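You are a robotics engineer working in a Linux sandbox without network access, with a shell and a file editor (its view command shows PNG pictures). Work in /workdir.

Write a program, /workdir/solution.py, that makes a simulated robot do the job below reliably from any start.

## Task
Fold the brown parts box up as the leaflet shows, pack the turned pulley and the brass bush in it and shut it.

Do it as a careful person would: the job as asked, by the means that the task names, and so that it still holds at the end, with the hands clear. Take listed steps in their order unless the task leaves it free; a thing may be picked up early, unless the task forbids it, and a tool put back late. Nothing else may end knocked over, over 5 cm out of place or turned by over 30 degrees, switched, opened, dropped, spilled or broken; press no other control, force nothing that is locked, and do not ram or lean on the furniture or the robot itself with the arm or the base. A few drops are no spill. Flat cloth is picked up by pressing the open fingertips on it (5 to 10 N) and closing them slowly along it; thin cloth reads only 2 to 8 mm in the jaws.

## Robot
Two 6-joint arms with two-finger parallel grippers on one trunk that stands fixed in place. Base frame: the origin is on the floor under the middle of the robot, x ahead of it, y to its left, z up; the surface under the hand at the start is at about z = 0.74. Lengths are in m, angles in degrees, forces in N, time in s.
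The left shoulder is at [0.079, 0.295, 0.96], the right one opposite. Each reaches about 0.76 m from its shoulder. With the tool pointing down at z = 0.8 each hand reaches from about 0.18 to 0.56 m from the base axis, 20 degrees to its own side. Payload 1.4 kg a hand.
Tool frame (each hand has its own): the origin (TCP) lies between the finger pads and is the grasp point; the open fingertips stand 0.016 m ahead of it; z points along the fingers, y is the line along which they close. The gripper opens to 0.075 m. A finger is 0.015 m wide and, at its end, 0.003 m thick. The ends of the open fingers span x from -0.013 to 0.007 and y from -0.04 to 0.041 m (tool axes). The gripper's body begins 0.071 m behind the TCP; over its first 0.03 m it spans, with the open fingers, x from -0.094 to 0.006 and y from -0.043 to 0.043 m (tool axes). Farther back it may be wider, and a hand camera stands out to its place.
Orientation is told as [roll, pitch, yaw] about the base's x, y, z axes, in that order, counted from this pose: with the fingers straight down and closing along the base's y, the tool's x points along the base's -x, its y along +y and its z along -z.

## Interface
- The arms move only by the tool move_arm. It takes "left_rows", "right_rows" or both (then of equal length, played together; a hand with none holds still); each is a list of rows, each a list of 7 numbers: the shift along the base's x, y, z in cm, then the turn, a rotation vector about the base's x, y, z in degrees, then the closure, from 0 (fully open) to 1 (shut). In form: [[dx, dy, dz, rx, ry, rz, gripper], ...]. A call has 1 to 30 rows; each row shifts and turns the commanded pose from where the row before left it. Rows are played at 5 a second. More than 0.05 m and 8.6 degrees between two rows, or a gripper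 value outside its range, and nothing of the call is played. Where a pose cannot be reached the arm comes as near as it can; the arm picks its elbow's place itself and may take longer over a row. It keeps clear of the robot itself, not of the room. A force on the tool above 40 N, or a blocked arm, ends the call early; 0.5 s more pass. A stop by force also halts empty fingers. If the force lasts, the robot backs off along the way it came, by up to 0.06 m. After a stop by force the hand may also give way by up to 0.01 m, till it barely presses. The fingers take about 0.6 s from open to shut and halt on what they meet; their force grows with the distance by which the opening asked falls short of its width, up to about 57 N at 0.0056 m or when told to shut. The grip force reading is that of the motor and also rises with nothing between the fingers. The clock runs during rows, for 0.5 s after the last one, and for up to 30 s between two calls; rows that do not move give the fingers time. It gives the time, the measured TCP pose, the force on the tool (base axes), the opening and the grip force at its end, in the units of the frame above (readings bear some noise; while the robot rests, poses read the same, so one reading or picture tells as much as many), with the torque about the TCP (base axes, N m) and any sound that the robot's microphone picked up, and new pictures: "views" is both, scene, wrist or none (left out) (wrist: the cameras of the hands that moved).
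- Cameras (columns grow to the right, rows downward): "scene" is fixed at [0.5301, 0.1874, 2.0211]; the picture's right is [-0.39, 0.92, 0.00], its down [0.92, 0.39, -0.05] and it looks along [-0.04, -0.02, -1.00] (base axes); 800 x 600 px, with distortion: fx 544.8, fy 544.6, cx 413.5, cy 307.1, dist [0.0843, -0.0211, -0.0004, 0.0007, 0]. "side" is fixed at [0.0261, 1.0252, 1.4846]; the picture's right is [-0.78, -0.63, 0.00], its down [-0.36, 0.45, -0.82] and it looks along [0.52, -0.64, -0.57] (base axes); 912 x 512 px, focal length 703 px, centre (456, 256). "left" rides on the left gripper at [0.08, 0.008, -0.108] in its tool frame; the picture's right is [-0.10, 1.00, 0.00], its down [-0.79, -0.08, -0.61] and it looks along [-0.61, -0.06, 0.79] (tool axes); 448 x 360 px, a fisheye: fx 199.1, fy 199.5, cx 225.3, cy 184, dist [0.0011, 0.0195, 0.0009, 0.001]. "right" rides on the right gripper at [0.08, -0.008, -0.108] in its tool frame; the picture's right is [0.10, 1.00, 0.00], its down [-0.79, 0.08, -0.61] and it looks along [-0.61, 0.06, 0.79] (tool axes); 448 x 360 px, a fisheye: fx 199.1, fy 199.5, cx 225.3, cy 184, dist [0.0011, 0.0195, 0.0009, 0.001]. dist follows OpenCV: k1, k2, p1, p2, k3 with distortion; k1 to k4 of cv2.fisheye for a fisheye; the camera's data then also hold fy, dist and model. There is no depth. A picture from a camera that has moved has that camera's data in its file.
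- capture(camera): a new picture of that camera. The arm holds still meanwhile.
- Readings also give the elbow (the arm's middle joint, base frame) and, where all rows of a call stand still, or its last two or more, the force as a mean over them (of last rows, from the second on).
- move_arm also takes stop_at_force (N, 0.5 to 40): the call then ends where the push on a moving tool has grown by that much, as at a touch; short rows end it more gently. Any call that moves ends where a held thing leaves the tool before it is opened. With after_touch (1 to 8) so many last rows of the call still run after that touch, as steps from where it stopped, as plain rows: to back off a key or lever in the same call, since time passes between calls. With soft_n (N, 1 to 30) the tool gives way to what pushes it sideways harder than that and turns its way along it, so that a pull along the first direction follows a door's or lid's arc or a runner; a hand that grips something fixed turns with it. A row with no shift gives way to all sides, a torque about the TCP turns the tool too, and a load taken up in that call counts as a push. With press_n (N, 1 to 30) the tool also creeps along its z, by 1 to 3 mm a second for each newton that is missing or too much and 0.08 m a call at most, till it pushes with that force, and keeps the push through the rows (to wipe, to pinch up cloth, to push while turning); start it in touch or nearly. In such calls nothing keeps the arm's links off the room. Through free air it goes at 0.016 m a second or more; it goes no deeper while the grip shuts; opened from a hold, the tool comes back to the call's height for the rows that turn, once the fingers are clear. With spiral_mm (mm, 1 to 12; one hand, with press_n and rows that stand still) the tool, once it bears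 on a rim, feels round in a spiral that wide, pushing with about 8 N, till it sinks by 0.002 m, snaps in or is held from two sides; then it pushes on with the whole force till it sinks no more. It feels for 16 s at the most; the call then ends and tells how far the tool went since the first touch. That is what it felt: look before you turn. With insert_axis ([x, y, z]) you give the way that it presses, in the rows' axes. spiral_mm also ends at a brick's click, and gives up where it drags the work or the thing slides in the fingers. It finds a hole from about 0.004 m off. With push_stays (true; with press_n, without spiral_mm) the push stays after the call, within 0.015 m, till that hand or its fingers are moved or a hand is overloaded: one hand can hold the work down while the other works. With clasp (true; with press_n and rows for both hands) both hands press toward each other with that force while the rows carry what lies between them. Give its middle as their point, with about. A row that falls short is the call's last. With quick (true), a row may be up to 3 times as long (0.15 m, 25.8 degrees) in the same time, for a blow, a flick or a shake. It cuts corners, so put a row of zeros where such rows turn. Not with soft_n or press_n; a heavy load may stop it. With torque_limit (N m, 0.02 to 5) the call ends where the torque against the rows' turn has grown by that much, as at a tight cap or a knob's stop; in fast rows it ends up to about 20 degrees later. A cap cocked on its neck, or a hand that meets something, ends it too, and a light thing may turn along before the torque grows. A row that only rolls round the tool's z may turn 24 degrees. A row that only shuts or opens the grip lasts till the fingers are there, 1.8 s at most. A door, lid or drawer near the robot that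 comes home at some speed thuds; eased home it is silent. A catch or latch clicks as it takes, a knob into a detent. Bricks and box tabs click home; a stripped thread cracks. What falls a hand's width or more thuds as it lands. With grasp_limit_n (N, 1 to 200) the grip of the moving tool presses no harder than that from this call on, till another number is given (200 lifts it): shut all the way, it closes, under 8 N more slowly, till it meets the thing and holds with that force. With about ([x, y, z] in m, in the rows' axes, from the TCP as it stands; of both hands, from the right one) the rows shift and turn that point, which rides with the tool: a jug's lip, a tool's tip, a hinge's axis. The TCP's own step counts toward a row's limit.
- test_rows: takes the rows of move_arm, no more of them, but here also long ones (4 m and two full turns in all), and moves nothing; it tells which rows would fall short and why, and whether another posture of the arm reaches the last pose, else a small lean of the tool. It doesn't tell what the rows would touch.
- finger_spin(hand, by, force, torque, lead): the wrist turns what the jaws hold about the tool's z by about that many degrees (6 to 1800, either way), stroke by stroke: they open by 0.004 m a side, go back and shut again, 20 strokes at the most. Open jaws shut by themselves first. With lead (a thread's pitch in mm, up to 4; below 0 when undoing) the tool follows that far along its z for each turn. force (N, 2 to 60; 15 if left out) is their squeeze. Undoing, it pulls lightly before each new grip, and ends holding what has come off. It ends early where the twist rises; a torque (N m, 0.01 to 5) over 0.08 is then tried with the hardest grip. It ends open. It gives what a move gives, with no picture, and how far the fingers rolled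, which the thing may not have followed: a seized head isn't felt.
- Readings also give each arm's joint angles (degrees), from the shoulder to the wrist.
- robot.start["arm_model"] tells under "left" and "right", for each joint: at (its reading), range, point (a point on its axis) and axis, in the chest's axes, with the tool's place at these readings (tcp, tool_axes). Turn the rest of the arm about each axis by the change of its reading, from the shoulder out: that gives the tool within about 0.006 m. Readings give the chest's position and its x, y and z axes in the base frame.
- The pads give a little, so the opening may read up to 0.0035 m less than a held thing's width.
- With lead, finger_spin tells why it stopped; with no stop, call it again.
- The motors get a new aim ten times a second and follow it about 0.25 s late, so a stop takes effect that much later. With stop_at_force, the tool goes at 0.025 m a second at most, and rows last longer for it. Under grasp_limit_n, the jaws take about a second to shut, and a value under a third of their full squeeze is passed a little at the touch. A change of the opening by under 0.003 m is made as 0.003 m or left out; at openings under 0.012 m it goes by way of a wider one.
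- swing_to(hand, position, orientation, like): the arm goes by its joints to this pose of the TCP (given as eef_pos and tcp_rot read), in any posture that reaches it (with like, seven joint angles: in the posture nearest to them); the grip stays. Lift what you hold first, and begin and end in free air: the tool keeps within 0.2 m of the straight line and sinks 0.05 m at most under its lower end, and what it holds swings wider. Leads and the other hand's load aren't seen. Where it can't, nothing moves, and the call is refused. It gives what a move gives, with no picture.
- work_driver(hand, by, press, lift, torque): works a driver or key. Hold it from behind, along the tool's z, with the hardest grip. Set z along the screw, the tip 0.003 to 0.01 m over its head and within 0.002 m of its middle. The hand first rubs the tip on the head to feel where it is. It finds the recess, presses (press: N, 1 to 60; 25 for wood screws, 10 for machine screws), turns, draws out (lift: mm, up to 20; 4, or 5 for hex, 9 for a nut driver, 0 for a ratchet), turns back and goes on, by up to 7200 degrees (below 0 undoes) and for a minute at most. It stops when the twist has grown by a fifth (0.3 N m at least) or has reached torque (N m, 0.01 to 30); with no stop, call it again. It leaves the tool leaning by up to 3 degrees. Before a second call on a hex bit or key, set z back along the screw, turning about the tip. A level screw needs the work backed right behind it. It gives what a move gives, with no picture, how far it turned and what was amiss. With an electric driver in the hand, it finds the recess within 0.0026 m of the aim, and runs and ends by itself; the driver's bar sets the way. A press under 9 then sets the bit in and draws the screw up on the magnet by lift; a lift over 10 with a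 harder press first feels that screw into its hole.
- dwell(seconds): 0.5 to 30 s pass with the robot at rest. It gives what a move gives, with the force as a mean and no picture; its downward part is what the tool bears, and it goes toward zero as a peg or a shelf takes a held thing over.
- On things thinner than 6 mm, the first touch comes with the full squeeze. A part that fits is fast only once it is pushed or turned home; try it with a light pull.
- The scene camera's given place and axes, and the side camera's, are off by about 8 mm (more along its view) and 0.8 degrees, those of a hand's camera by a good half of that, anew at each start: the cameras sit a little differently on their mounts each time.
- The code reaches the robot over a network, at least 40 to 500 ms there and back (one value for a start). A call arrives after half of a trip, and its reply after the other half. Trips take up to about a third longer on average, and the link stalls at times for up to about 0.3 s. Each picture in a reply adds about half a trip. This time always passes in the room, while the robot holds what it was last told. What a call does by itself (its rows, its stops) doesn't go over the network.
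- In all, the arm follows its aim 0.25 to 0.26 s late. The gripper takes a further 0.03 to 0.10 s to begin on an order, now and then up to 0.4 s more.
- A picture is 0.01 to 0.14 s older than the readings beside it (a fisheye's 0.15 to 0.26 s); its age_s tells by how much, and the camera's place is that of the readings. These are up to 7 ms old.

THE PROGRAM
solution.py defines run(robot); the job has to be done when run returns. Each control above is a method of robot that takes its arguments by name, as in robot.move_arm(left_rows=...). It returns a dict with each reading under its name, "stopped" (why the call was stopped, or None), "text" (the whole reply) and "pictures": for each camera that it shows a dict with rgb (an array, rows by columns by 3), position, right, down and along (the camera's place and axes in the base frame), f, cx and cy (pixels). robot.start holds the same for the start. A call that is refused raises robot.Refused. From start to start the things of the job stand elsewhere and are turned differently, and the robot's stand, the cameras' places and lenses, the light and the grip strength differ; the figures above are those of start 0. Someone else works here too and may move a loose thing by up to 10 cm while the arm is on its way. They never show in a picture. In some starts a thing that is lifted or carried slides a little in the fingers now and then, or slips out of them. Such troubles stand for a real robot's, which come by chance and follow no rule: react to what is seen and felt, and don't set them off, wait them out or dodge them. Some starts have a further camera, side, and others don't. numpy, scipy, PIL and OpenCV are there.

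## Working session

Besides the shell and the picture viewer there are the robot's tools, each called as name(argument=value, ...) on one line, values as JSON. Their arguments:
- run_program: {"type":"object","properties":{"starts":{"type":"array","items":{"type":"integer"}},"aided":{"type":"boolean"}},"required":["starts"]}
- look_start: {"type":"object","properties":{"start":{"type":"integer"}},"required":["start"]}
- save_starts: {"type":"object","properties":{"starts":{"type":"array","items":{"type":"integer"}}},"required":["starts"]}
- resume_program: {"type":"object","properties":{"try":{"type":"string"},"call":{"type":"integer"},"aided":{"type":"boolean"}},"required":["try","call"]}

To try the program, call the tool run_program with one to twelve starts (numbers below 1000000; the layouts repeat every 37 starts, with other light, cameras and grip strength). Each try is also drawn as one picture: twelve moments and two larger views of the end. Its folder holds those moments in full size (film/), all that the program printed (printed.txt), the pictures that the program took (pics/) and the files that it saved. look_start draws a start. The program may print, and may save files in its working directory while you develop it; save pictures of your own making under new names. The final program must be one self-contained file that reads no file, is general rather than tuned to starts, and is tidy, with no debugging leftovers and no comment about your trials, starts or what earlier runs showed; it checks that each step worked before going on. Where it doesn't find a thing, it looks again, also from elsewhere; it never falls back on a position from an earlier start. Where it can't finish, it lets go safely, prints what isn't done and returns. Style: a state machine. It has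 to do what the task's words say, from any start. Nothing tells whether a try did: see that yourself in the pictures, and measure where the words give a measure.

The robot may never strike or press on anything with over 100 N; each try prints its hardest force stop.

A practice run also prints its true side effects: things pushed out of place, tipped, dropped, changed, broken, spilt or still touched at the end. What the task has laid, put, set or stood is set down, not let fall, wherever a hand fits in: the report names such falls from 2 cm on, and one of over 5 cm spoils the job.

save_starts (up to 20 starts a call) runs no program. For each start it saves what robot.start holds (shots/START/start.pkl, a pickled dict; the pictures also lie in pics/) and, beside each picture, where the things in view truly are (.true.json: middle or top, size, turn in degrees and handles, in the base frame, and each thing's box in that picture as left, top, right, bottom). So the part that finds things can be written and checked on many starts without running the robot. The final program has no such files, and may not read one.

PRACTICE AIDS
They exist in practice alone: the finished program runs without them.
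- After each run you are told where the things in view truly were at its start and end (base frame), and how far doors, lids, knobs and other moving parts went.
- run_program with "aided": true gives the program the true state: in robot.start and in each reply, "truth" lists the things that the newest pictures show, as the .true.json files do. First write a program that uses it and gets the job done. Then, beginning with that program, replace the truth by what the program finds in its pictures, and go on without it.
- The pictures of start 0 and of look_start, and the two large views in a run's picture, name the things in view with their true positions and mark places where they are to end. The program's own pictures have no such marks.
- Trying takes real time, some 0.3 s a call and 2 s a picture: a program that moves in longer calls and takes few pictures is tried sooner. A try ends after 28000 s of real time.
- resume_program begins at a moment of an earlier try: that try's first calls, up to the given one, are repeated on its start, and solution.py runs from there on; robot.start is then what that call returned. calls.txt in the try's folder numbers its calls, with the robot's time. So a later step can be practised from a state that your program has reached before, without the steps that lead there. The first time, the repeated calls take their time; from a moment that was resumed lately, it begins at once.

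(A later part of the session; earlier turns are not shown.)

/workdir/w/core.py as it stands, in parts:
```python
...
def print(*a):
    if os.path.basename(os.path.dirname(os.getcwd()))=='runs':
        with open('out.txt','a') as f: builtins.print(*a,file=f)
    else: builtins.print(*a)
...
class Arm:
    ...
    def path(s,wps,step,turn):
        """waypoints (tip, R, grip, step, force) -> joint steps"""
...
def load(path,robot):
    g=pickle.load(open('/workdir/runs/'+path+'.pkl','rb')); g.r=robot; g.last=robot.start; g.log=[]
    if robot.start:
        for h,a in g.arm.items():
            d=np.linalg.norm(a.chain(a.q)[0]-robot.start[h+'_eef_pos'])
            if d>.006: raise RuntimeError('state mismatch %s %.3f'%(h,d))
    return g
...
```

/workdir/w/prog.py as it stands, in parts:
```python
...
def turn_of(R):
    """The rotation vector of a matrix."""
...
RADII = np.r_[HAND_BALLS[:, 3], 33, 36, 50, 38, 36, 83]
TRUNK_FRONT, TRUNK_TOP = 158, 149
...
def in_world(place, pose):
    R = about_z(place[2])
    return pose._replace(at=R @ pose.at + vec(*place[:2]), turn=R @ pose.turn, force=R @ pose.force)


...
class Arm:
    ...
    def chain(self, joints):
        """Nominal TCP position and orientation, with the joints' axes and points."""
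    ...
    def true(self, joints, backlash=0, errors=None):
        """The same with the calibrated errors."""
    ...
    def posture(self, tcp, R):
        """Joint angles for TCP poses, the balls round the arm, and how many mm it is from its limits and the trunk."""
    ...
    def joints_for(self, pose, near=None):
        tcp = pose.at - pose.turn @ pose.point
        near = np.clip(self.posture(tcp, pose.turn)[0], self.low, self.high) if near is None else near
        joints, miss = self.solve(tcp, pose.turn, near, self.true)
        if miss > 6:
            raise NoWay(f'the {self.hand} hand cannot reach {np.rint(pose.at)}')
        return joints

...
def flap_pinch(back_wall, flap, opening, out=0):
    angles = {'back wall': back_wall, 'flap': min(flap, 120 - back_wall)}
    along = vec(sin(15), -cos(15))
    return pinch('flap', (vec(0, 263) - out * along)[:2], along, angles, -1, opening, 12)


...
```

```bash
cd /workdir; cat src/b_arm.py; awk '$1>=455 && $1<=500' runs/091_start29/out.txt | cut -c1-200 | grep -v Trace
```

```text
# ---------------------------------------------------------------- the arms

DOWN = np.diag([-1., 1, -1])
FULL_OPENING = 75.2
TIP = vec(-2, 0, 16)
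NO_FORCE = np.zeros(3)

# A waypoint: the tool's `point` goes to `at` in steps of `step` and exerts `force` there.
Pose = namedtuple('Pose', 'at turn opening force step point', defaults=(None, NO_FORCE, 30, TIP))
Step = namedtuple('Step', 'joints opening force point')

# Balls (x, y, z, radius) round the hand's outermost parts in the tool frame, then the radii of those round the arm.
HAND_BALLS = np.array([
    (-2, 0, 8, 6), (-37, 10, -43, 5), (-37, -10, -43, 5), (2, 68, -54, 4), (2, -68, -54, 4), (-95, 58, -61, 5),
    (-95, -58, -61, 5), (-66, 68, -56, 3), (-66, -68, -56, 3), (-49, 0, -157, 34), (96, 0, -118, 7),
    (33, 0, -120, 7), (-35, 0, -198, 39), (-95, 0, -104, 7)], float)
RADII = np.r_[HAND_BALLS[:, 3], 33, 36, 50, 38, 36, 83]
TRUNK_FRONT, TRUNK_TOP = 158, 149


def pointing(heading, lean=0, toward=X, tilt=0):
    """Fingers down, the camera behind them as seen along `heading`; then they are swung by `lean` toward a
    direction and by `tilt` toward the heading."""
    ahead = vec(cos(heading), sin(heading))
    return rotation(cross(ahead, Z) * tilt) @ rotation(cross(toward, Z) * lean) @ about_z(heading) @ DOWN


def pad_point(turn, toward, opening):
    """The lowest corner of the pad of the finger that lies in that direction, in the tool frame."""
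    return TIP + vec(5 * np.clip(-turn[2, 0] / .1, 0, 1), np.sign(turn[:, 1] @ toward) * opening / 2)


def in_world(place, pose):
    R = about_z(place[2])
    return pose._replace(at=R @ pose.at + vec(*place[:2]), turn=R @ pose.turn, force=R @ pose.force)


def stated_camera(picture):
    axes = nearest_rotation([picture[axis] for axis in ('right', 'down', 'along')]).T
    return np.array(picture['position']) * 1e3 - TABLE_TOP, axes


class Arm:
    """One arm: its kinematics with calibrated errors, and what it was last told."""

    # Joint offsets 6, sag 3, backlash 6, camera turn 3 and shift 3, mount tilt 2 and shift 3, link lengths 2.
    ERROR_SPREAD = np.r_[1, 1, 1, 2, 2, 2, .1, .15, .6, [.1] * 6, [.45] * 3, 2, 2, 4, .6, .6, 2, 2, 2, 1.5, 1.5]
    USUAL_ERRORS = np.r_[[0] * 6, .03, 0, .4, -.15, -.05, -.03, -.06, -.1, -.08, [0] * 13]
    STIFFNESS = np.radians([80e3, 80e3, 80e3, 10e3, 10e3, 10e3])
    FRICTION_LAG = np.array([.35, 1.2, .8, .75, .75, .62])
    DROOP = np.array([.1, .15, .1, 0, 0, .1])
    JOINTS = [0, 1, 3, 4, 5, 6]
    SHOULDER, UPPER_ARM, FOREARM, WRIST, WRIST_IN_TOOL = 20, 264, 252, 74, vec(-44, 0, -167)

    def __init__(self, hand, start):
        model = start['arm_model'][hand]
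        chest = np.array(start['chest position']) * 1e3 - TABLE_TOP
        self.hand = hand
        self.zero = np.array(model['at'])[self.JOINTS]
        self.low, self.high = np.array(model['range'])[self.JOINTS].T
        self.points = np.array(model['point'])[self.JOINTS] * 1e3 + chest
        self.axes = np.array(model['axis'])[self.JOINTS]
        self.axes /= norm(self.axes)[:, None]
        self.tcp = np.array(model['tcp']) * 1e3 + chest, nearest_rotation(np.transpose(model['tool_axes']))
        self.root = vec(*self.points[0, :2], self.points[1, 2])
        self.zero_angles = self.unfold(*self.tcp)[0]
        self.signs = np.sign([self.unfold(*self.chain(self.zero + nudge)[:2])[0] @ nudge - self.zero_angles @ nudge
                              for nudge in np.eye(6)])
        self.errors = self.USUAL_ERRORS.copy()
        self.joints, self.backlash = self.zero.copy(), np.zeros(6)
        self.read(start)
        self.aim = Step(self.joints, FULL_OPENING, NO_FORCE, TIP)
        self.forget_command()
        (eye, axes), (position, R) = stated_camera(start['pictures'][hand]), self.reading
        self.mount = R.T @ (eye - position), R.T @ axes

    def chain(self, joints):
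        """Nominal TCP position and orientation, with the joints' axes and points."""
        R, shift, axes, points = np.eye(3), np.zeros(3), np.empty((6, 3)), np.empty((6, 3))
        for i in range(6):
            axes[i], points[i] = R @ self.axes[i], R @ self.points[i] + shift
            R = R @ rotation(self.axes[i] * (joints[i] - self.zero[i]))
            shift = points[i] - R @ self.points[i]
        return R @ self.tcp[0] + shift, R @ self.tcp[1], axes, points

    def true(self, joints, backlash=0, errors=None):
        """The same with the calibrated errors."""
        errors = self.errors if errors is None else errors
        _, R, axes, points = self.chain(joints)
        centres = np.array([points[1:3].mean(0), points[2:4].mean(0), points[4], points[5] + 20 * R[:, 2]])
        weights = np.array([11.8, 9.8, 4.4, 10.8])
        bend = errors[:6] + errors[9:15] * backlash
        for i in 1, 2, 3:
            bend[i] += errors[5 + i] * axes[i] @ cross(Z, weights[i - 1:] @ (centres[i - 1:] - points[i])) / 1e3
        tcp, R, axes, points = self.chain(joints + bend)
        tcp = tcp + errors[26:] / (self.UPPER_ARM, self.FOREARM) @ np.diff(points[1:4], axis=0)
        tilt = rotation(vec(*errors[21:23]))
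        return tilt @ (tcp - points[0]) + points[0] + errors[23:26], tilt @ R, axes, points

    def camera(self, joints, backlash, errors=None):
        errors = self.errors if errors is None else errors
        tcp, R = self.true(joints, backlash, errors)[:2]
        return tcp + R @ (self.mount[0] + errors[18:21]), R @ self.mount[1] @ rotation(errors[15:18])

    def solve(self, tcp, R, joints, model, rounds=40):
        """Joint angles near the given ones for a TCP pose, and by how much they miss it."""
        for _ in range(rounds):
            now, R_now, axes, points = model(joints)
            miss = np.r_[tcp - now, 200 * np.radians(turn_of(R @ R_now.T))]
            if norm(miss) < .03:
                break
            J = np.hstack([cross(axes, now - points), 200 * axes]).T
            change = np.degrees(J.T @ np.linalg.solve(J @ J.T + 20 * np.eye(6), miss))
            joints = np.clip(joints + change * min(1, 23 / abs(change).max()), self.low + 1.2, self.high - 1.2)
        return joints, norm(miss)

    def unfold(self, tcp, R):
        """Closed-form posture for TCP poses (..., 3): its angles, the balls round the arm and the reach to spare."""
        along = R[..., 2]
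        wrist = tcp + R @ self.WRIST_IN_TOOL
        azimuth = atan2(wrist[..., 1] - self.root[1], wrist[..., 0] - self.root[0])
        outward, sideways = about_z(azimuth)[..., 0], about_z(azimuth)[..., 1]
        pitch = atan2(dot(along, outward), -along[..., 2])
        forward = outward * cos(pitch)[..., None] + Z * sin(pitch)[..., None]
        link = cross(forward, -sideways)
        knuckle, shoulder = wrist - self.WRIST * link, self.root + self.SHOULDER * outward
        line = knuckle - shoulder
        a, b, c = self.UPPER_ARM, self.FOREARM, np.clip(norm(line), 30, self.UPPER_ARM + self.FOREARM - .1)
        slope = atan2(line[..., 2], dot(line, outward))
        upper = slope + np.degrees(np.arccos((a * a + c * c - b * b) / (2 * a * c)))
        lower = slope - np.degrees(np.arccos((b * b + c * c - a * a) / (2 * b * c)))
        angles = np.stack([azimuth, upper, upper - lower, lower - pitch,
                           atan2(dot(along, sideways), dot(along, link)),
                           atan2(dot(R[..., 1], forward), -dot(R[..., 0], forward))], -1)
        forearm = outward * cos(lower)[..., None] + Z * sin(lower)[..., None]
        arm = [*(knuckle + down * link + ahead * forward for down, ahead in ((87, 66), (55, 63), (2, 3))),
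               *(knuckle - back * forearm + up * cross(forearm, sideways) for back, up in ((51, 19), (105, 29), (229, 42)))]
        hand = tcp[..., None, :] + HAND_BALLS[:, :3] @ R.swapaxes(-1, -2)
        return angles, np.concatenate([hand, np.stack(arm, -2)], -2), a + b - norm(line)

    def posture(self, tcp, R):
        """Joint angles for TCP poses, the balls round the arm, and how many mm it is from its limits and the trunk."""
        angles, balls, spare = self.unfold(tcp, R)
        joints = self.zero + self.signs * (angles - self.zero_angles) - self.errors[:6]
        slack = np.minimum(joints - self.low, self.high - joints).min(-1)
        trunk = np.hypot(np.maximum(balls[..., 0] - TRUNK_FRONT, 0), np.maximum(balls[..., 2] - TRUNK_TOP, 0))
        trunk += np.minimum(np.maximum(balls[..., 0] - TRUNK_FRONT, balls[..., 2] - TRUNK_TOP), 0)
        return joints, balls, np.minimum(np.minimum(spare, 3 * (slack - 2)), (trunk - RADII).min(-1) - 6)

    def joints_for(self, pose, near=None):
        tcp = pose.at - pose.turn @ pose.point
        near = np.clip(self.posture(tcp, pose.turn)[0], self.low, self.high) if near is None else near
        joints, miss = self.solve(tcp, pose.turn, near, self.true)
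        if miss > 6:
            raise NoWay(f'the {self.hand} hand cannot reach {np.rint(pose.at)}')
        return joints

    def read(self, reply):
        roll, pitch, yaw = reply[self.hand + '_tcp_rot']
        self.reading = (np.array(reply[self.hand + '_eef_pos']) * 1e3 - TABLE_TOP,
                        rotation(Z * yaw) @ rotation(Y * pitch) @ rotation(X * roll) @ DOWN)
        joints = np.array(reply[self.hand + '_joint angles'])[self.JOINTS]
        finer = self.solve(*self.reading, joints, self.chain, 5)[0]
        joints = finer if abs(finer - joints).max() < 1.2 else joints
        self.backlash = np.clip(self.backlash + (joints - self.joints) / .25, -1, 1)
        self.joints, self.opening = joints, reply[self.hand + '_opening'] * 1e3

    def forget_command(self):
        """The robot counts the next rows from where the arm is."""
        self.command, self.heading_on = self.reading, np.zeros(6)

    def measured(self, point=TIP):
        tcp, R = self.true(self.joints, self.backlash)[:2]
        return Pose(tcp + R @ point, R, self.opening, point=point)

    def aimed(self, point=TIP):
        tcp, R = self.true(self.aim.joints)[:2]
        return Pose(tcp + R @ point, R, self.aim.opening, point=point)

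    def steps(self, poses, last=None):
        """Straight moves through world poses, cut into steps of one row each."""
        last, steps = last or self.aim, []
        for pose in poses:
            tcp, R = self.true(last.joints)[:2]
            at, turn, force, opening = tcp + R @ pose.point, turn_of(pose.turn @ R.T), last.force, pose.opening
            count = np.ceil(max(norm(pose.at - at) / pose.step, norm(turn) / 7.5, norm(pose.force - force) / 4, 1) - .01)
            for part in np.arange(1, count + 1) / count:
                between = pose._replace(at=at + (pose.at - at) * part, turn=rotation(turn * part) @ R)
                last = Step(self.joints_for(between, last.joints), last.opening if opening is None else opening,
                            force + (pose.force - force) * part, pose.point)
                steps.append(last)
        return steps

    def row(self, step):
        """The shift (cm) and turn for a step; the command leads it by what friction and the force take."""
        self.heading_on = np.clip(self.heading_on + (step.joints - self.aim.joints) / .1, -1, 1)
        self.aim = step
        tcp, R, axes, points = self.chain(step.joints)
        torque = cross(axes, tcp + R @ step.point - points) @ step.force
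        lead = self.heading_on * self.FRICTION_LAG - self.DROOP + torque / self.STIFFNESS
        before, self.command = self.command, self.chain(step.joints + lead)[:2]
        return np.r_[(self.command[0] - before[0]) / 10, turn_of(self.command[1] @ before[1].T)]


def gap_between(balls, other_balls):
    """The least distance between two arms."""
    return (norm(balls[..., :, None, :] - other_balls[..., None, :, :]) - RADII[:, None] - RADII).min((-1, -2))


 462 1132.0  locate v86 l OK  m129 c0.00 s0.00 [334.6 -64.6 9.6] mv [1.1 0.2 0.1] err [15.6 5.4 1.2] | fl52 | T fl54
 463 1132.0  TRUE fold_over   fl54
 463 1132.0 ===== back_wall
 466 1140.7 locate v87 r OK  m126 c0.00 s0.00 [333.8 -65.5 9.4] mv [-0.9 -0.9 -0.2] err [14.8 4.5 1.1]
 469 1147.3 locate v88 l OK  m113 c0.00 s0.01 [334.2 -66.1 9.2] mv [0.5 -0.6 -0.2] err [15.2 3.9 0.8]
 470 1150.0 TEXT left hand out of reach, approached as far as the arm can: row 6 (row 6: the arm would meet the robot's body; short by 0.006 m and 1.0 degrees)
 471 1150.9 SETBACK the left arm fell short @ enter:1678 back_wall:1905 go:1336 move:890 play:878
 472 1150.9 TRUE setback   
 472 1150.9 back_off
 475 1156.6  TEXT left hand out of reach, approached as far as the arm can: row 5 (row 5: the arm would meet the robot's body; short by 0.006 m and 0.0 degrees)
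 478 1160.6  TEXT left hand out of reach, approached as far as the arm can: row 2 (row 2: the arm would meet the robot's body; short by 0.016 m and 1.0 degrees)
 481 1166.7 ===== back_wall
 484 1171.2 locate v89 r OK  m116 c0.00 s0.00 [333.3 -64.9 9.3] mv [-0.9 1.1 0.1] err [14.3 5.1 1.0]
 487 1177.7 locate v90 l OK  m108 c0.00 s0.00 [333.4 -64.8 8.9] mv [0.1 0.1 -0.4] err [14.4 4.2 0.5]
 488 1180.3 TEXT left hand out of reach, approached as far as the arm can: row 6 (row 6: the arm would meet the robot's body; short by 0.006 m and 1.0 degrees)
 489 1181.2 SETBACK the left arm fell short @ enter:1678 back_wall:1905 go:1336 move:890 play:878
 490 1181.2 TRUE setback   
 490 1181.2 back_off
 493 1186.9  TEXT left hand out of reach, approached as far as the arm can: row 5 (row 5: the arm would meet the robot's body; short by 0.004 m and 0.0 degrees)
 496 1190.9  TEXT left hand out of reach, approached as far as the arm can: row 2 (row 2: the arm would meet the robot's body; short by 0.014 m and 1.0 degrees)
 498 1192.7  TEXT left hand out of reach, approached as far as the arm can: row 1 (row 1: the arm would meet the robot's body; short by 0.021 m and 5.0 degrees)
 499 1192.7  REFUSED swing_to it found no way there; nothing moved
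 499 1192.7 END setbacks {'back_wall': 2} real 677 s cpu 69 s
```

```bash
cd /workdir; cat > w/t30.py <<'E'
import sys,pickle; sys.path.insert(0,'/workdir/w')
from prog import *
np.set_printoptions(precision=1,suppress=True,linewidth=170)
job,state,calls=pickle.load(open('runs/091_start29/s_469.pkl','rb'))
arm=job.arms['left']; print(arm.errors); print(job.arms['right'].errors)
fl=job.box.angles['flap']
for name,pose in [('p0',flap_pinch(0,fl,30,50)),('p1',flap_pinch(0,fl,30,20)),('p2',flap_pinch(0,fl,30)),('l10',flap_pinch(10,fl,0)),('l55',flap_pinch(55,fl,0))]:
    w=in_world(job.box.place,pose); j=arm.joints_for(w); t,R=arm.true(j)[:2]; tn,Rn=arm.chain(j)[:2]
    js,balls,m=arm.posture(t,R); js2,balls2,m2=arm.posture(tn,Rn)
    tr=np.hypot(np.maximum(balls2[..., 0] - TRUNK_FRONT, 0), np.maximum(balls2[..., 2] - TRUNK_TOP, 0))+np.minimum(np.maximum(balls2[..., 0] - TRUNK_FRONT, balls2[..., 2] - TRUNK_TOP), 0)-RADII
    print(name,w.at,'true-nom',t-tn,turn_of(R@Rn.T),'margin',m,m2,'ball',tr.argmin(),balls2[tr.argmin()],'joints',j,js-j)
print(job.planner.places)
E
python3 w/t30.py; cat src/d_track.py
```

```text
[-1.2  0.7 -0.3 -1.7 -0.3  0.5  0.   0.   0.3 -0.2 -0.   0.  -0.1 -0.1 -0.  -0.2 -0.  -0.1 -8.5  0.   3.2  0.3 -1.   0.8  1.4 -0.   0.6 -0.1]
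[ 0.7 -0.3  0.3 -4.7 -0.6 -0.1  0.  -0.   0.4 -0.1 -0.   0.  -0.1 -0.  -0.  -0.1  0.2  0.3 -2.2 -0.7 -3.3 -0.3 -0.5 -0.9 -1.5  1.8 -0.1 -0. ]
p0 [276.6 209.4  63.5] true-nom [9.2 5.6 3.6] [-0.1 -1.7  1.4] margin -16.57306239281911 -16.332536836544364 ball 10 [132.4 249.6 145.7] joints [ -5.    0.2 158.5   2.3  54.6  14.5] [-0.5 -1.3 -0.   1.   0.  -0.6]
p1 [287.1 193.   40.7] true-nom [9.5 5.5 3.5] [-0.2 -1.6  1.4] margin -21.864939795963238 -28.501285375052987 ball 10 [142.5 233.2 122.8] joints [ -0.1   9.1 158.9 -10.3  56.4  20.2] [-0.5 -1.3  0.   1.1  0.1 -0.7]
p2 [294.1 182.   25.5] true-nom [9.7 5.5 3.4] [-0.2 -1.6  1.4] margin -14.852179980484834 -21.754536641757994 ball 10 [149.2 222.2 107.6] joints [  3.   15.4 158.5 -18.   57.7  23.6] [-0.5 -1.3  0.1  1.1  0.1 -0.7]
l10 [295.2 175.1  58.1] true-nom [9.8 4.4 3.5] [-0.3 -1.6  1.4] margin -11.064800354096736 -12.015261970622191 ball 10 [152.7 201.1 150. ] joints [ 11.8   1.6 153.1   2.   70.   27.8] [-0.4 -1.2  0.1  0.8  0.3 -0.6]
l55 [310.2  82.7 170.8] true-nom [ 9.8 -0.4 -2.8] [-0.7 -1.5  1.6] margin 32.90024984317037 28.397543016558345 ball 10 [178.6  34.9 275.7] joints [ 48.1  24.   88.1  74.8 111.2  54.4] [ 0.2 -0.2  0.1  0.2  0.9  0.4]
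{'sides': array([365., -40., -90.]), 'right front ear': array([385., -20., -90.]), 'right back ear': array([385.,   0., -90.]), 'left front ear': array([385.,   0., -90.]), 'left back ear': array([365., -20., -90.]), 'front': array([360., -80.,   0.]), 'wings': array([ 265.,  -60., -100.]), 'lid': array([335., -65.,  10.])}
class Tracker:
    """Where the box is and how it is folded. The flat blank also serves to calibrate the arms."""

    LOOSE = np.array([20., 20, 5])
    NEARBY = grid(span(132, 12), span(132, 12), span(30, 5))
    CLOSE = grid(span(8, 4), span(8, 4), span(3, 1.5))
    ANYWHERE = grid(np.arange(200, 640, 20), np.arange(-260, 420, 20), np.arange(-180, 180, 8))

    def __init__(self, arms):
        self.arms, self.place, self.angles = arms, None, {}
        self.spread = np.diag(np.r_[Arm.ERROR_SPREAD, Arm.ERROR_SPREAD, self.LOOSE] ** 2)
        self.anchor, self.lessons, self.foreign = None, Counter(), .08

    def search(self, views):
        """The likeliest places of the box on the whole table, each turned another way."""
        guess = vec(400, 100, -90) if self.place is None else self.place
        scores = sum(np.maximum(match_places(view, self.ANYWHERE, guess, self.angles), -.2) for view in views)
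        places = []
        for place in self.ANYWHERE[np.argsort(-scores)[:2000]]:
            if all(abs(wrap(place[2] - known[2])) > 30 for known in places):
                places.append(place)
        return places[:3]

    def predict(self, arm, place):
        """The hand camera in the box frame, how it changes with the unknowns, and its scatter between views."""
        def camera(x):
            return in_box_frame(place + x[-3:], arm.camera(arm.joints, arm.backlash, arm.errors + x[:-3]))

        count = len(arm.errors)
        first = HANDS.index(arm.hand) * count
        now, H = camera(np.zeros(count + 3)), np.zeros((6, len(self.spread)))
        for column, nudge in zip([*range(first, first + count), -3, -2, -1], .01 * np.eye(count + 3)):
            H[:, column] = camera_change(now, camera(nudge)) / .01
        joints = H[:, first:first + 6]
        return now, H, joints @ joints.T * .06 ** 2 + np.diag([.3] * 3 + [.05] * 3) ** 2

    def likeliest(self, view, place, guesses):
        """The guess at the hinges whose outline covers the most card and the least table, and its score."""
        scores = [Outline(view, in_box_frame(place, view.camera), {**self.angles, **guess}).support()
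                  - 1.5 * sum(abs(angle - self.angles.get(name, 0)) for name, angle in guess.items()) for guess in guesses]
        return guesses[np.argmax(scores)], max(scores)

    def roughly(self, view, guesses):
        """The likeliest place and guess, sought from the expected hinges and from the expected place."""
        found = []
        for guess in {}, self.likeliest(view, self.place, guesses)[0]:
            place = self.place
            for offsets in self.NEARBY, self.CLOSE:
                scores = match_places(view, place + offsets, place, {**self.angles, **guess})
                place = place + offsets[np.argmax(scores - 1e-4 * distance(offsets, 0))]
            found.append((place, *self.likeliest(view, place, guesses)))
            if not guesses[0]:
                break
        return max(found, key=lambda entry: entry[2])[:2]

    def locate(self, view, guesses=({},), calibrate=False):
        """Updates the place, and the hinges for which angles are guessed. False if the box doesn't show."""
        arm, (place, guess) = view.arm, self.roughly(view, guesses)
        camera, H, scatter = self.predict(arm, place)
        angles = {**self.angles, **guess}
        spread = H[:, :-3] @ self.spread[:-3, :-3] @ H[:, :-3].T + H[:, -3:] * self.LOOSE ** 2 @ H[:, -3:].T + scatter
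        doubts = {**{name: 2 for name, angle in angles.items() if angle > 15}, **dict.fromkeys(guess, 8)}
        fit = fit_edges(view, camera, spread, angles, doubts, (16, 12, 8, 5, 3, 3) if calibrate else (8, 6, 4, 3, 3))
        if fit.matched < 40 or fit.conflict > self.foreign or fit.spill > .15:
            return False
        self.place = place + self.LOOSE ** 2 * (H[:, -3:].T @ np.linalg.solve(spread, fit.change))
        self.angles.update({name: fit.angles[name] for name in guess})
        if not calibrate:
            self.anchor = None
        elif fit.matched > 90:
            self.learn(arm, (camera[0] + fit.change[:3], camera[1] @ rotation(fit.change[3:])), fit.spread[:6, :6])
        return True

    def learn(self, arm, seen, seen_spread):
        """A Kalman step on both arms' errors and the place where the blank has been lying."""
        for moved in self.anchor is None, True:
            if moved:
                self.anchor = self.place
                self.spread[-3:], self.spread[:, -3:] = 0, 0
                self.spread[-3:, -3:] = np.diag(self.LOOSE ** 2)
            camera, H, scatter = self.predict(arm, self.anchor)
            surprise, S = camera_change(camera, seen), H @ self.spread @ H.T + scatter + seen_spread
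            if surprise @ np.linalg.solve(S, surprise) < 45:
                gain = self.spread @ H.T @ np.linalg.inv(S)
                self.spread -= gain @ S @ gain.T
                change = gain @ surprise
                for hand, part in zip(HANDS, np.split(change[:-3], 2)):
                    self.arms[hand].errors += part
                self.place = self.anchor = self.anchor + change[-3:]
                self.lessons[arm.hand] += 1
                return

    def points(self):
        return placed(self.place, card_points(self.angles))


def between(ranges, step=4):
    """Guesses for hinges, from their lowest and highest angles."""
    return [dict(zip(ranges, angles)) for angles in product(*(range(low, high + 1, step) for low, high in ranges.values()))]


def camera_change(before, after):
    return np.r_[after[0] - before[0], turn_of(before[1].T @ after[1])]


# ---------------------------------------------------------------- the parts and the room

Part = namedtuple('Part', 'name height grip width flange bore rings chroma slot')
PARTS = (Part('pulley', 17, 4, 54.5, 54.5, 3, (8, 12), (-.12, .09), vec(-36, 3)),
         Part('bush', 18, 8.5, 37, 46.5, 7, (15, 17), (.17, 1), vec(30, 3)))
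PACKING_TILT = 15


def find_part(view, part, middle, reach, allowed):
    """Looks for the part's dark bore in a ring of its metal. Gives its place and how clearly it shows."""
    def metal_at(radius, angle):
        return np.roll(metal, (round(radius * cos(angle) / cell), round(radius * sin(angle) / cell)), (0, 1))

    cell, offsets = 1.5, span(reach + 24, 1.5)
    points = grid(offsets, offsets, [0]) + vec(*middle[:2], part.height)
    colours = sample(view.rgb, view.project(points)).reshape(len(offsets), len(offsets), 3)
    colours = cv2.GaussianBlur(colours, (0, 0), .8)
    light = colours.mean(2)
    metal = light * ((chroma(colours) > part.chroma[0]) & (chroma(colours) < part.chroma[1]))
    rays = [np.max([metal_at(radius, angle) for radius in part.rings], 0) for angle in range(0, 360, 20)]
    ring = np.percentile(rays, (0, 50), 0).reshape(2, -1)
    bore = cv2.GaussianBlur(light, (0, 0), part.bore / cell / 2).ravel()
    clarity = np.sqrt(np.maximum((ring - bore) / (ring + .1), 0).prod(0))
    clarity *= (abs(points - vec(*middle[:2]))[:, :2].max(1) <= reach) & allowed(points)
    best = np.argmax(clarity)
    darkness = np.maximum(ring[0, best] - light.ravel(), 0) * (norm(points - points[best]) < 2 * part.bore) + 1e-9
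    return (darkness @ points / darkness.sum()) * (1, 1, 0), clarity[best]


class Room:
    """A map of the table: how far its top goes and where the leaflet stands."""

    CELL, CORNER, SHAPE, LEAFLET_HEIGHT = 10, np.array([100, -750]), (80, 165), 270

    def __init__(self):
        self.cells = np.c_[grid(*map(np.arange, self.SHAPE)) * self.CELL + self.CORNER, np.zeros(np.prod(self.SHAPE))]
        self.inside, self.apart = np.full(self.SHAPE, 100.), np.full(self.SHAPE, 500.)

    def draw(self, views, box_place):
        def disc(mm):
            return cv2.getStructuringElement(cv2.MORPH_ELLIPSE, (mm // self.CELL,) * 2)

        bare, paper = np.zeros((2,) + self.SHAPE, np.uint8)
        for view in views:
            colours = sample(view.rgb, view.project(self.cells[:, None] + grid(span(3, 3), span(3, 3), [0])))
            light, green = colours.mean(2), colours[..., 1] / (colours.sum(2) + .01) - 1 / 3
            grey = (abs(chroma(colours).mean(1)) < .03) & (abs(green.mean(1)) < .015) & (np.ptp(light, axis=1) < .2)
            grey &= (light.mean(1) > .62) & (light.mean(1) < 1.3)
            bare += cv2.morphologyEx(grey.reshape(self.SHAPE).astype(np.uint8), cv2.MORPH_OPEN, disc(50))
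            paper |= ((light.max(1) > 1.05) & (chroma(colours).min(1) < .1) & ~grey).reshape(self.SHAPE)
        card = on_blank(BLANK, (self.cells - vec(*box_place[:2])) @ about_z(box_place[2])).reshape(self.SHAPE) >= 0
        pieces = ndimage.label(bare | cv2.dilate(card.astype(np.uint8), disc(90)))[0]
        sightings = bare * (pieces == np.bincount(pieces[card]).argmax()) + 2 * card
        top = cv2.fillConvexPoly(np.zeros(self.SHAPE, np.uint8), cv2.convexHull(np.argwhere(sightings)[:, ::-1]), 1)
        self.inside = ndimage.distance_transform_edt(np.pad(top, 1))[1:-1, 1:-1] * self.CELL
        hidden = cv2.morphologyEx((sightings < 2) & cv2.dilate(paper, disc(70)), cv2.MORPH_OPEN, disc(70))
        pieces, count = ndimage.label(hidden & top)
        sizes = ndimage.sum(paper, pieces, range(1, count + 1))
        if count and max(sizes) * self.CELL ** 2 > 80 * 80:
            self.apart = ndimage.distance_transform_edt(pieces != 1 + np.argmax(sizes)) * self.CELL

    def lookup(self, cells, points):
        index = np.rint((points[..., :2] - self.CORNER) / self.CELL).astype(int)
        return cells[np.clip(index[..., 0], 0, self.SHAPE[0] - 1), np.clip(index[..., 1], 0, self.SHAPE[1] - 1)]

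    def on_table(self, points):
        """How far points are from the table's edges."""
        return self.lookup(self.inside, points)

    def from_leaflet(self, points):
        """How far points are from the leaflet, which leans away from the robot."""
        above = np.maximum(points[..., 2] - self.LEAFLET_HEIGHT, 0)
        return np.hypot(self.lookup(self.apart, points - .2 * (points[..., 2] - above)[..., None] * X), above)

    def gap(self, balls):
        return (self.from_leaflet(balls) - RADII).min(-1)
```

```bash
cd /workdir; cat w/dry2.py; cat w/dry3.py; cat w/dryall; cat w/t27.py; ls runs | tr '\n' ' ' | tail -c 900
```

```text
"""dry run of the program with an ideal fake robot and no vision"""
import sys,pickle,time,traceback; sys.path.insert(0,'/workdir/w')
import prog,geo,numpy as np
from prog import *
class Fake:
    class Refused(Exception): pass
    def __init__(s,i):
        s.start=pickle.load(open(f'/workdir/shots/{i}/start.pkl','rb')); s.t=0; s.n=0; s.pics=0; s.mingap=(999,''); s.job=None; s.cmd={}; s.openings={h:75 for h in HANDS}
    def reply(s,**k):
        r=dict(s.start,stopped=None,text='heard: click, click',time=s.t); s.n+=1
        for h,a in s.job.arms.items():
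            p,R=a.chain(a.aim.joints)[:2]; R=R@DOWN
            r[h+'_eef_pos']=(p+TABLE_TOP)/1e3; r[h+'_tcp_rot']=[atan2(R[2,1],R[2,2]),atan2(-R[2,0],np.hypot(*R[:2,0])),atan2(R[1,0],R[0,0])]
            j=np.zeros(7); j[a.JOINTS]=a.aim.joints; r[h+'_joint angles']=j
            o=a.aim.opening
            if o<2:
                o=2; tip=a.aimed().at
                for f in traceback.walk_stack(None):
                    if f[0].f_code.co_name in('pick','set_down'): o=f[0].f_locals['part'].width
            r[h+'_opening']=o/1e3
        return r
    def move_arm(s,left_rows=None,right_rows=None,**k):
        for rows in left_rows,right_rows:
            if rows is not None:
                rows=np.array(rows); assert 1<=len(rows)<=30 and norm(rows[:,:3]).max()<5 and norm(rows[:,3:6]).max()<8.6 and 0<=rows[:,6].min() and rows[:,6].max()<=1
                n=len(rows)
        B=[]
        for h,rows in ('left',left_rows),('right',right_rows):
            a=s.job.arms[h]; p,R=s.cmd.setdefault(h,a.reading); L=[]
            for row in np.array(rows if rows is not None else [[0.]*7]):
                p,R=p+row[:3]*10,rotation(row[3:6])@R; L.append((p,R))
            s.cmd[h]=p,R; B.append(a.unfold(*map(np.array,zip(*L)))[1])
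        g=gap_between(*B).min()
        where=[f[0].f_code.co_name+':%d'%f[1] for f in traceback.walk_stack(None) if 'prog' in f[0].f_code.co_filename and f[0].f_code.co_name not in('play','move','go','run','enter','<genexpr>')][:3]
        if g<s.mingap[0]: s.mingap=(round(g),where)
        if g<22 and 'g' in sys.argv:
            G=norm(B[0][:,:,None]-B[1][:,None])-RADII[:,None]-RADII; print('   gap %.0f'%g,[int(k) for k in np.unravel_index(G.argmin(),G.shape)],len(G),where)
        s.t+=n/5+.9; return s.reply()
    def dwell(s,seconds): s.t+=seconds; return s.reply()
    def capture(s,camera): s.t+=.6; s.pics+=1; return s.reply()
    def swing_to(s,**k): return s.reply()
def main(i,verbose=False):
    T=geo.things(i); b=T['brown parts box']; true=np.r_[np.array(b['centre'][:2])*1e3,b['yaw']]
    parts={k:np.array(T[n]['centre'])*(1e3,1e3,0) for k,n in (('pulley','turned pulley'),('bush','brass bush'))}
    r=Fake(i); job=r.job=Job(r); V=[View(r.start['pictures'][k]) for k in ('scene','left','right')]
    draw=job.room.draw; job.room.draw=lambda views,place: draw(V*2,true)
    job.view=lambda hand: (r.capture(hand),(lambda v:(setattr(v,'arm',job.arms[hand]),v)[1])(copy(V[1])))[1]
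    job.box.search=lambda views:[true]
    def locate(view,guesses=({},),calibrate=False):
        job.box.lessons[view.arm.hand]+=1
        for n in guesses[0]: job.box.angles.setdefault(n,0)
        return True
    job.box.locate=locate
    job.spot_part=lambda view,part,*a,**k: parts[part.name]
    sd=job.set_down
    def set_down(part,start,end,*a): sd(part,start,end,*a); parts[part.name]=end.at*(1,1,0); info.append('set %s %s'%(part.name[0],np.rint(end.at[:2])))
    job.set_down=set_down; info=[]; cnt=Counter()
    for n in 'push_blank','carry_box':
        def w(*a,f=getattr(job,n),n=n): cnt[n]+=1; f(*a); verbose and print(n,np.rint(job.box.place))
        setattr(job,n,w)
    en=job.enter
    def enter(state):
        if verbose: print(state,round(r.t),r.n,r.mingap); r.mingap=(999,'')
        try: return en(state)
        except Setback as e:
            info.append('SETBACK %s %s @%s'%(state,e,' '.join('%s:%d'%(f.name,f.lineno) for f in traceback.extract_tb(e.__traceback__) if 'prog' in f.filename))); return 'done'
    job.enter=enter; t=time.time()
    import io,contextlib
    with contextlib.redirect_stdout(sys.stdout if verbose else io.StringIO()): job.run()
    bad=[x.replace('enter:','').replace('SETBACK ','') for x in info if 'SETBACK' in x]
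    if verbose or bad or r.mingap[0]<10 or cnt['push_blank']>6: print(i,np.rint(true),*cnt.values(),'t%d'%r.t,r.mingap if r.mingap[0]<10 else '',*(info if verbose else bad),flush=True)
    if verbose and job.planner: print({k:(np.rint(v),job.planner.shortfall(k,v[None])) for k,v in job.planner.places.items()})
    return job
if __name__=='__main__':
    ids=[int(a) for a in sys.argv[1:] if a.isdigit()]
    for i in ids or range(37): main(i,'v' in sys.argv)
"""dry run with details on failing flights"""
import sys; sys.path.insert(0,'/workdir/w'); import functools; print=functools.partial(print,file=sys.stderr)
from dry2 import *
import glob
fly=Rig.fly
def f(s,hand,pose,rest=0):
    try: return fly(s,hand,pose,rest)
    except Setback as e:
        arm=s.arms[hand]; print(' FLY',hand,'from',np.rint(arm.aimed().at),np.rint(arm.aim.joints),'to',np.rint(pose.at),np.rint(arm.posture(pose.at-pose.turn@pose.point,pose.turn)[0]),'other',np.rint(s.arms[other(hand)].aimed().at))
        for p in arm.aimed(),pose:
            _,b,m=arm.posture(p.at-p.turn@p.point,p.turn); print('   limits %.0f leaflet %.0f apart %.0f'%(m,s.room.gap(b),s.apart(hand,p)),end='')
        print('  clearance',np.rint(s.clearance(hand,[arm.aim.joints,arm.joints_for(pose)])))
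        raise
Rig.fly=f
for i in sys.argv[1:]:
    job=main(int(i)); 
    if job.planner: print('   ',{k:(list(map(int,v)),round(job.planner.shortfall(k,v[None])[0])) for k,v in job.planner.places.items()},'at',np.rint(job.box.place),{k:np.rint(v[:2]) for k,v in job.parts.items()})
    r=job.room; im=np.zeros(r.SHAPE+(3,),np.uint8); im[r.inside>0]=110; im[r.apart<1]=(255,255,255); im=cv2.resize(im,None,fx=3,fy=3,interpolation=0)
    px=lambda p:(int((p[1]+750)*.3),int((p[0]-100)*.3))
    for p in job.box.points(): cv2.circle(im,px(p),1,(40,120,200),-1)
    for p in job.parts.values(): cv2.circle(im,px(p),7,(0,255,255),-1)
    sc=cv2.resize(cv2.imread(glob.glob(f'/workdir/shots/{i}/pics/*scene.png')[0]),(320,240))
    cv2.imwrite(f'/tmp/room{i}.png',np.hstack([cv2.putText(im,i,(5,20),0,.7,(0,255,0),2),sc]))
#!/bin/bash
cd /workdir; (python3 w/dry2.py $(seq 0 2 36) > /tmp/d1 2>&1 & python3 w/dry2.py $(seq 1 2 35) > /tmp/d2 2>&1; wait; sort -n /tmp/d1 /tmp/d2 | sed -E "s/'//g; s/ +/ /g" | cut -c1-230 | head -${1:-14})
import sys,os,glob; sys.path.insert(0,'/workdir/w'); os.chdir('/workdir')
from dbg import *
import geo
ims=[]
for a in sys.argv[1:]:
    r_,s=a.split('_'); D='runs/%03d_start%s'%(int(r_),s)
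    cs=sorted(int(os.path.basename(p)[2:-4]) for p in glob.glob(D+'/s_*'))
    job,st,_=pickle.load(open(D+'/s_%d.pkl'%cs[2],'rb')); r=job.room; old=r.apart<1; r.draw([v.refresh() for v in job.views],job.box.place)
    im=np.zeros(r.SHAPE+(3,),np.uint8); im[r.inside>0]=110; im[r.apart<1]=(255,190,190); im[(r.apart<1)&old]=255; im=cv2.resize(im,None,fx=2.5,fy=2.5,interpolation=0)
    px=lambda p:(int((p[1]+755)*.25),int((p[0]-95)*.25))
    T=geo.things(int(s)%37)
    for n,t in T.items():
        if 'leaflet' in n or 'sheet' in n or 'instruc' in n:
            c=np.array(t['centre'])*1e3; sz=np.array(t['size'])*1e3
            P=placed(np.r_[c[:2],t['yaw']],np.array([(-1,-1,0),(1,-1,0),(1,1,0),(-1,1,0)])*sz/2); cv2.polylines(im,[np.array([px(p) for p in P])],True,(0,0,255))
    for p in job.box.points(): cv2.circle(im,px(p),1,(40,120,200),-1)
    for p in job.parts.values(): cv2.circle(im,px(p),6,(0,255,255),-1)
    print(a,{k:(list(map(int,v)),round(job.planner.shortfall(k,v[None])[0])) for k,v in Planner(job.rig,r).places.items() if distance(v,STATIONS[k].usual)>1})
    ims.append(cv2.putText(im,a,(5,20),0,.7,(0,255,0),2))
while len(ims)%4: ims.append(ims[0]*0)
cv2.imwrite('/tmp/v.png',np.vstack([np.hstack(ims[i:i+4]) for i in range(0,len(ims),4)]))
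0 033_start10 034_start10 035_start10 036_start10 037_start10 038_start10 039_start10 040_start10 041_start10 042_start10 043_start10 044_start10 045_start10 046_start10 047_start10 048_start10 049_start10 050_start10 051_start10 052_start10 053_start10 054_start10 055_start10 056_start10 057_start10 058_start10 059_start10 060_start10 061_start10 062_start10 063_start10 064_start10 065_start10 066_start10 067_start10 068_start10 069_start10 070_start10 071_start10 072_start10 073_start10 074_start10 075_start10 076_start10 077_start0 077_start3 078_start0 079_start0 080_start0 080_start3 080_start7 081_start3 082_start3 083_start3 084_start3 085_start3 086_start3 087_start1 087_start2 087_start5 087_start9 088_start1011 089_start1011 089_start13 089_start24 089_start29 089_start31 089_start34 090_start0 091_start11 091_start14 091_start24 091_start29 091_start32 091_start34 092_start11 
```

```bash
cd /workdir; D=runs/091_start14 W=170 w/oo 60 | grep -v spot | cut -c1-170; python3 w/t27.py 91_14 91_34 91_29 91_11
```

```text
== runs/091_start14

0 ===== survey
11 ===== calibrate
16 locate v8 l FAIL m0 c1.00 s1.00 [271.9 243.8 -30.8] mv [0.0 0.0 0.0] err [-3.1 -3.2 -0.3]
27 ===== clear
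27 pick pulley (15,5,25,-10,35,-20,-28)
36 set_down pulley [324.8 -38.4 4.0] [570.0 -210.0 4.0] 30 > set_down [275.0 247.0 -30.5] p[572.0 -208.0 8.0] b[403.0 58.0 9.0]
43 pick bush (15,5,25,-10,35,-20,-28)
52 set_down bush [399.9 55.0 8.5] [500.0 -290.0 8.5] 30 > set_down p[572.0 -208.0 8.0] b[505.0 -288.0 9.0]
59 ===== place
62 push_blank [385.0 0.0 -90.0]
69 push_blank [385.0 0.0 -90.0]
76 push_blank [385.0 0.0 -90.0]
83 push_blank [385.0 0.0 -90.0]
90 push_blank [385.0 0.0 -90.0]
97 push_blank [385.0 0.0 -90.0]
97 SETBACK there is no way to push the blank @ enter:1678 place:1757 bring_to:1460 push_blank:1423 push:1282 > setback [255.0 260.0 -0.6] 
98 back_off
103 ===== place
106 push_blank [385.0 0.0 -90.0]
106 SETBACK there is no way to push the blank @ enter:1678 place:1757 bring_to:1460 push_blank:1423 push:1282 > setback 
107 back_off
112 ===== place
115 push_blank [385.0 0.0 -90.0]
115 SETBACK there is no way to push the blank @ enter:1678 place:1757 bring_to:1460 push_blank:1423 push:1282 > setback 
116 back_off
121 ===== place
124 push_blank [385.0 0.0 -90.0]
124 SETBACK there is no way to push the blank @ enter:1678 place:1757 bring_to:1460 push_blank:1423 push:1282 > setback 
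125 END setbacks {'place': 3} real 154 s cpu 33 s

14:10
91_14 {'front': ([360, -60, 20], 0)}
91_34 {'sides': ([405, 20, -80], 0), 'left back ear': ([425, 40, -80], 0), 'front': ([380, -20, 30], 0), 'lid': ([355, -45, 0], 0)}
91_29 {'sides': ([365, -40, -90], 0), 'right front ear': ([385, -20, -90], 0), 'left back ear': ([365, -20, -90], 0), 'front': ([360, -80, 0], 0), 'wings': ([265, -60, -100], 1), 'lid': ([335, -65, 10], 11)}
91_11 {}
```

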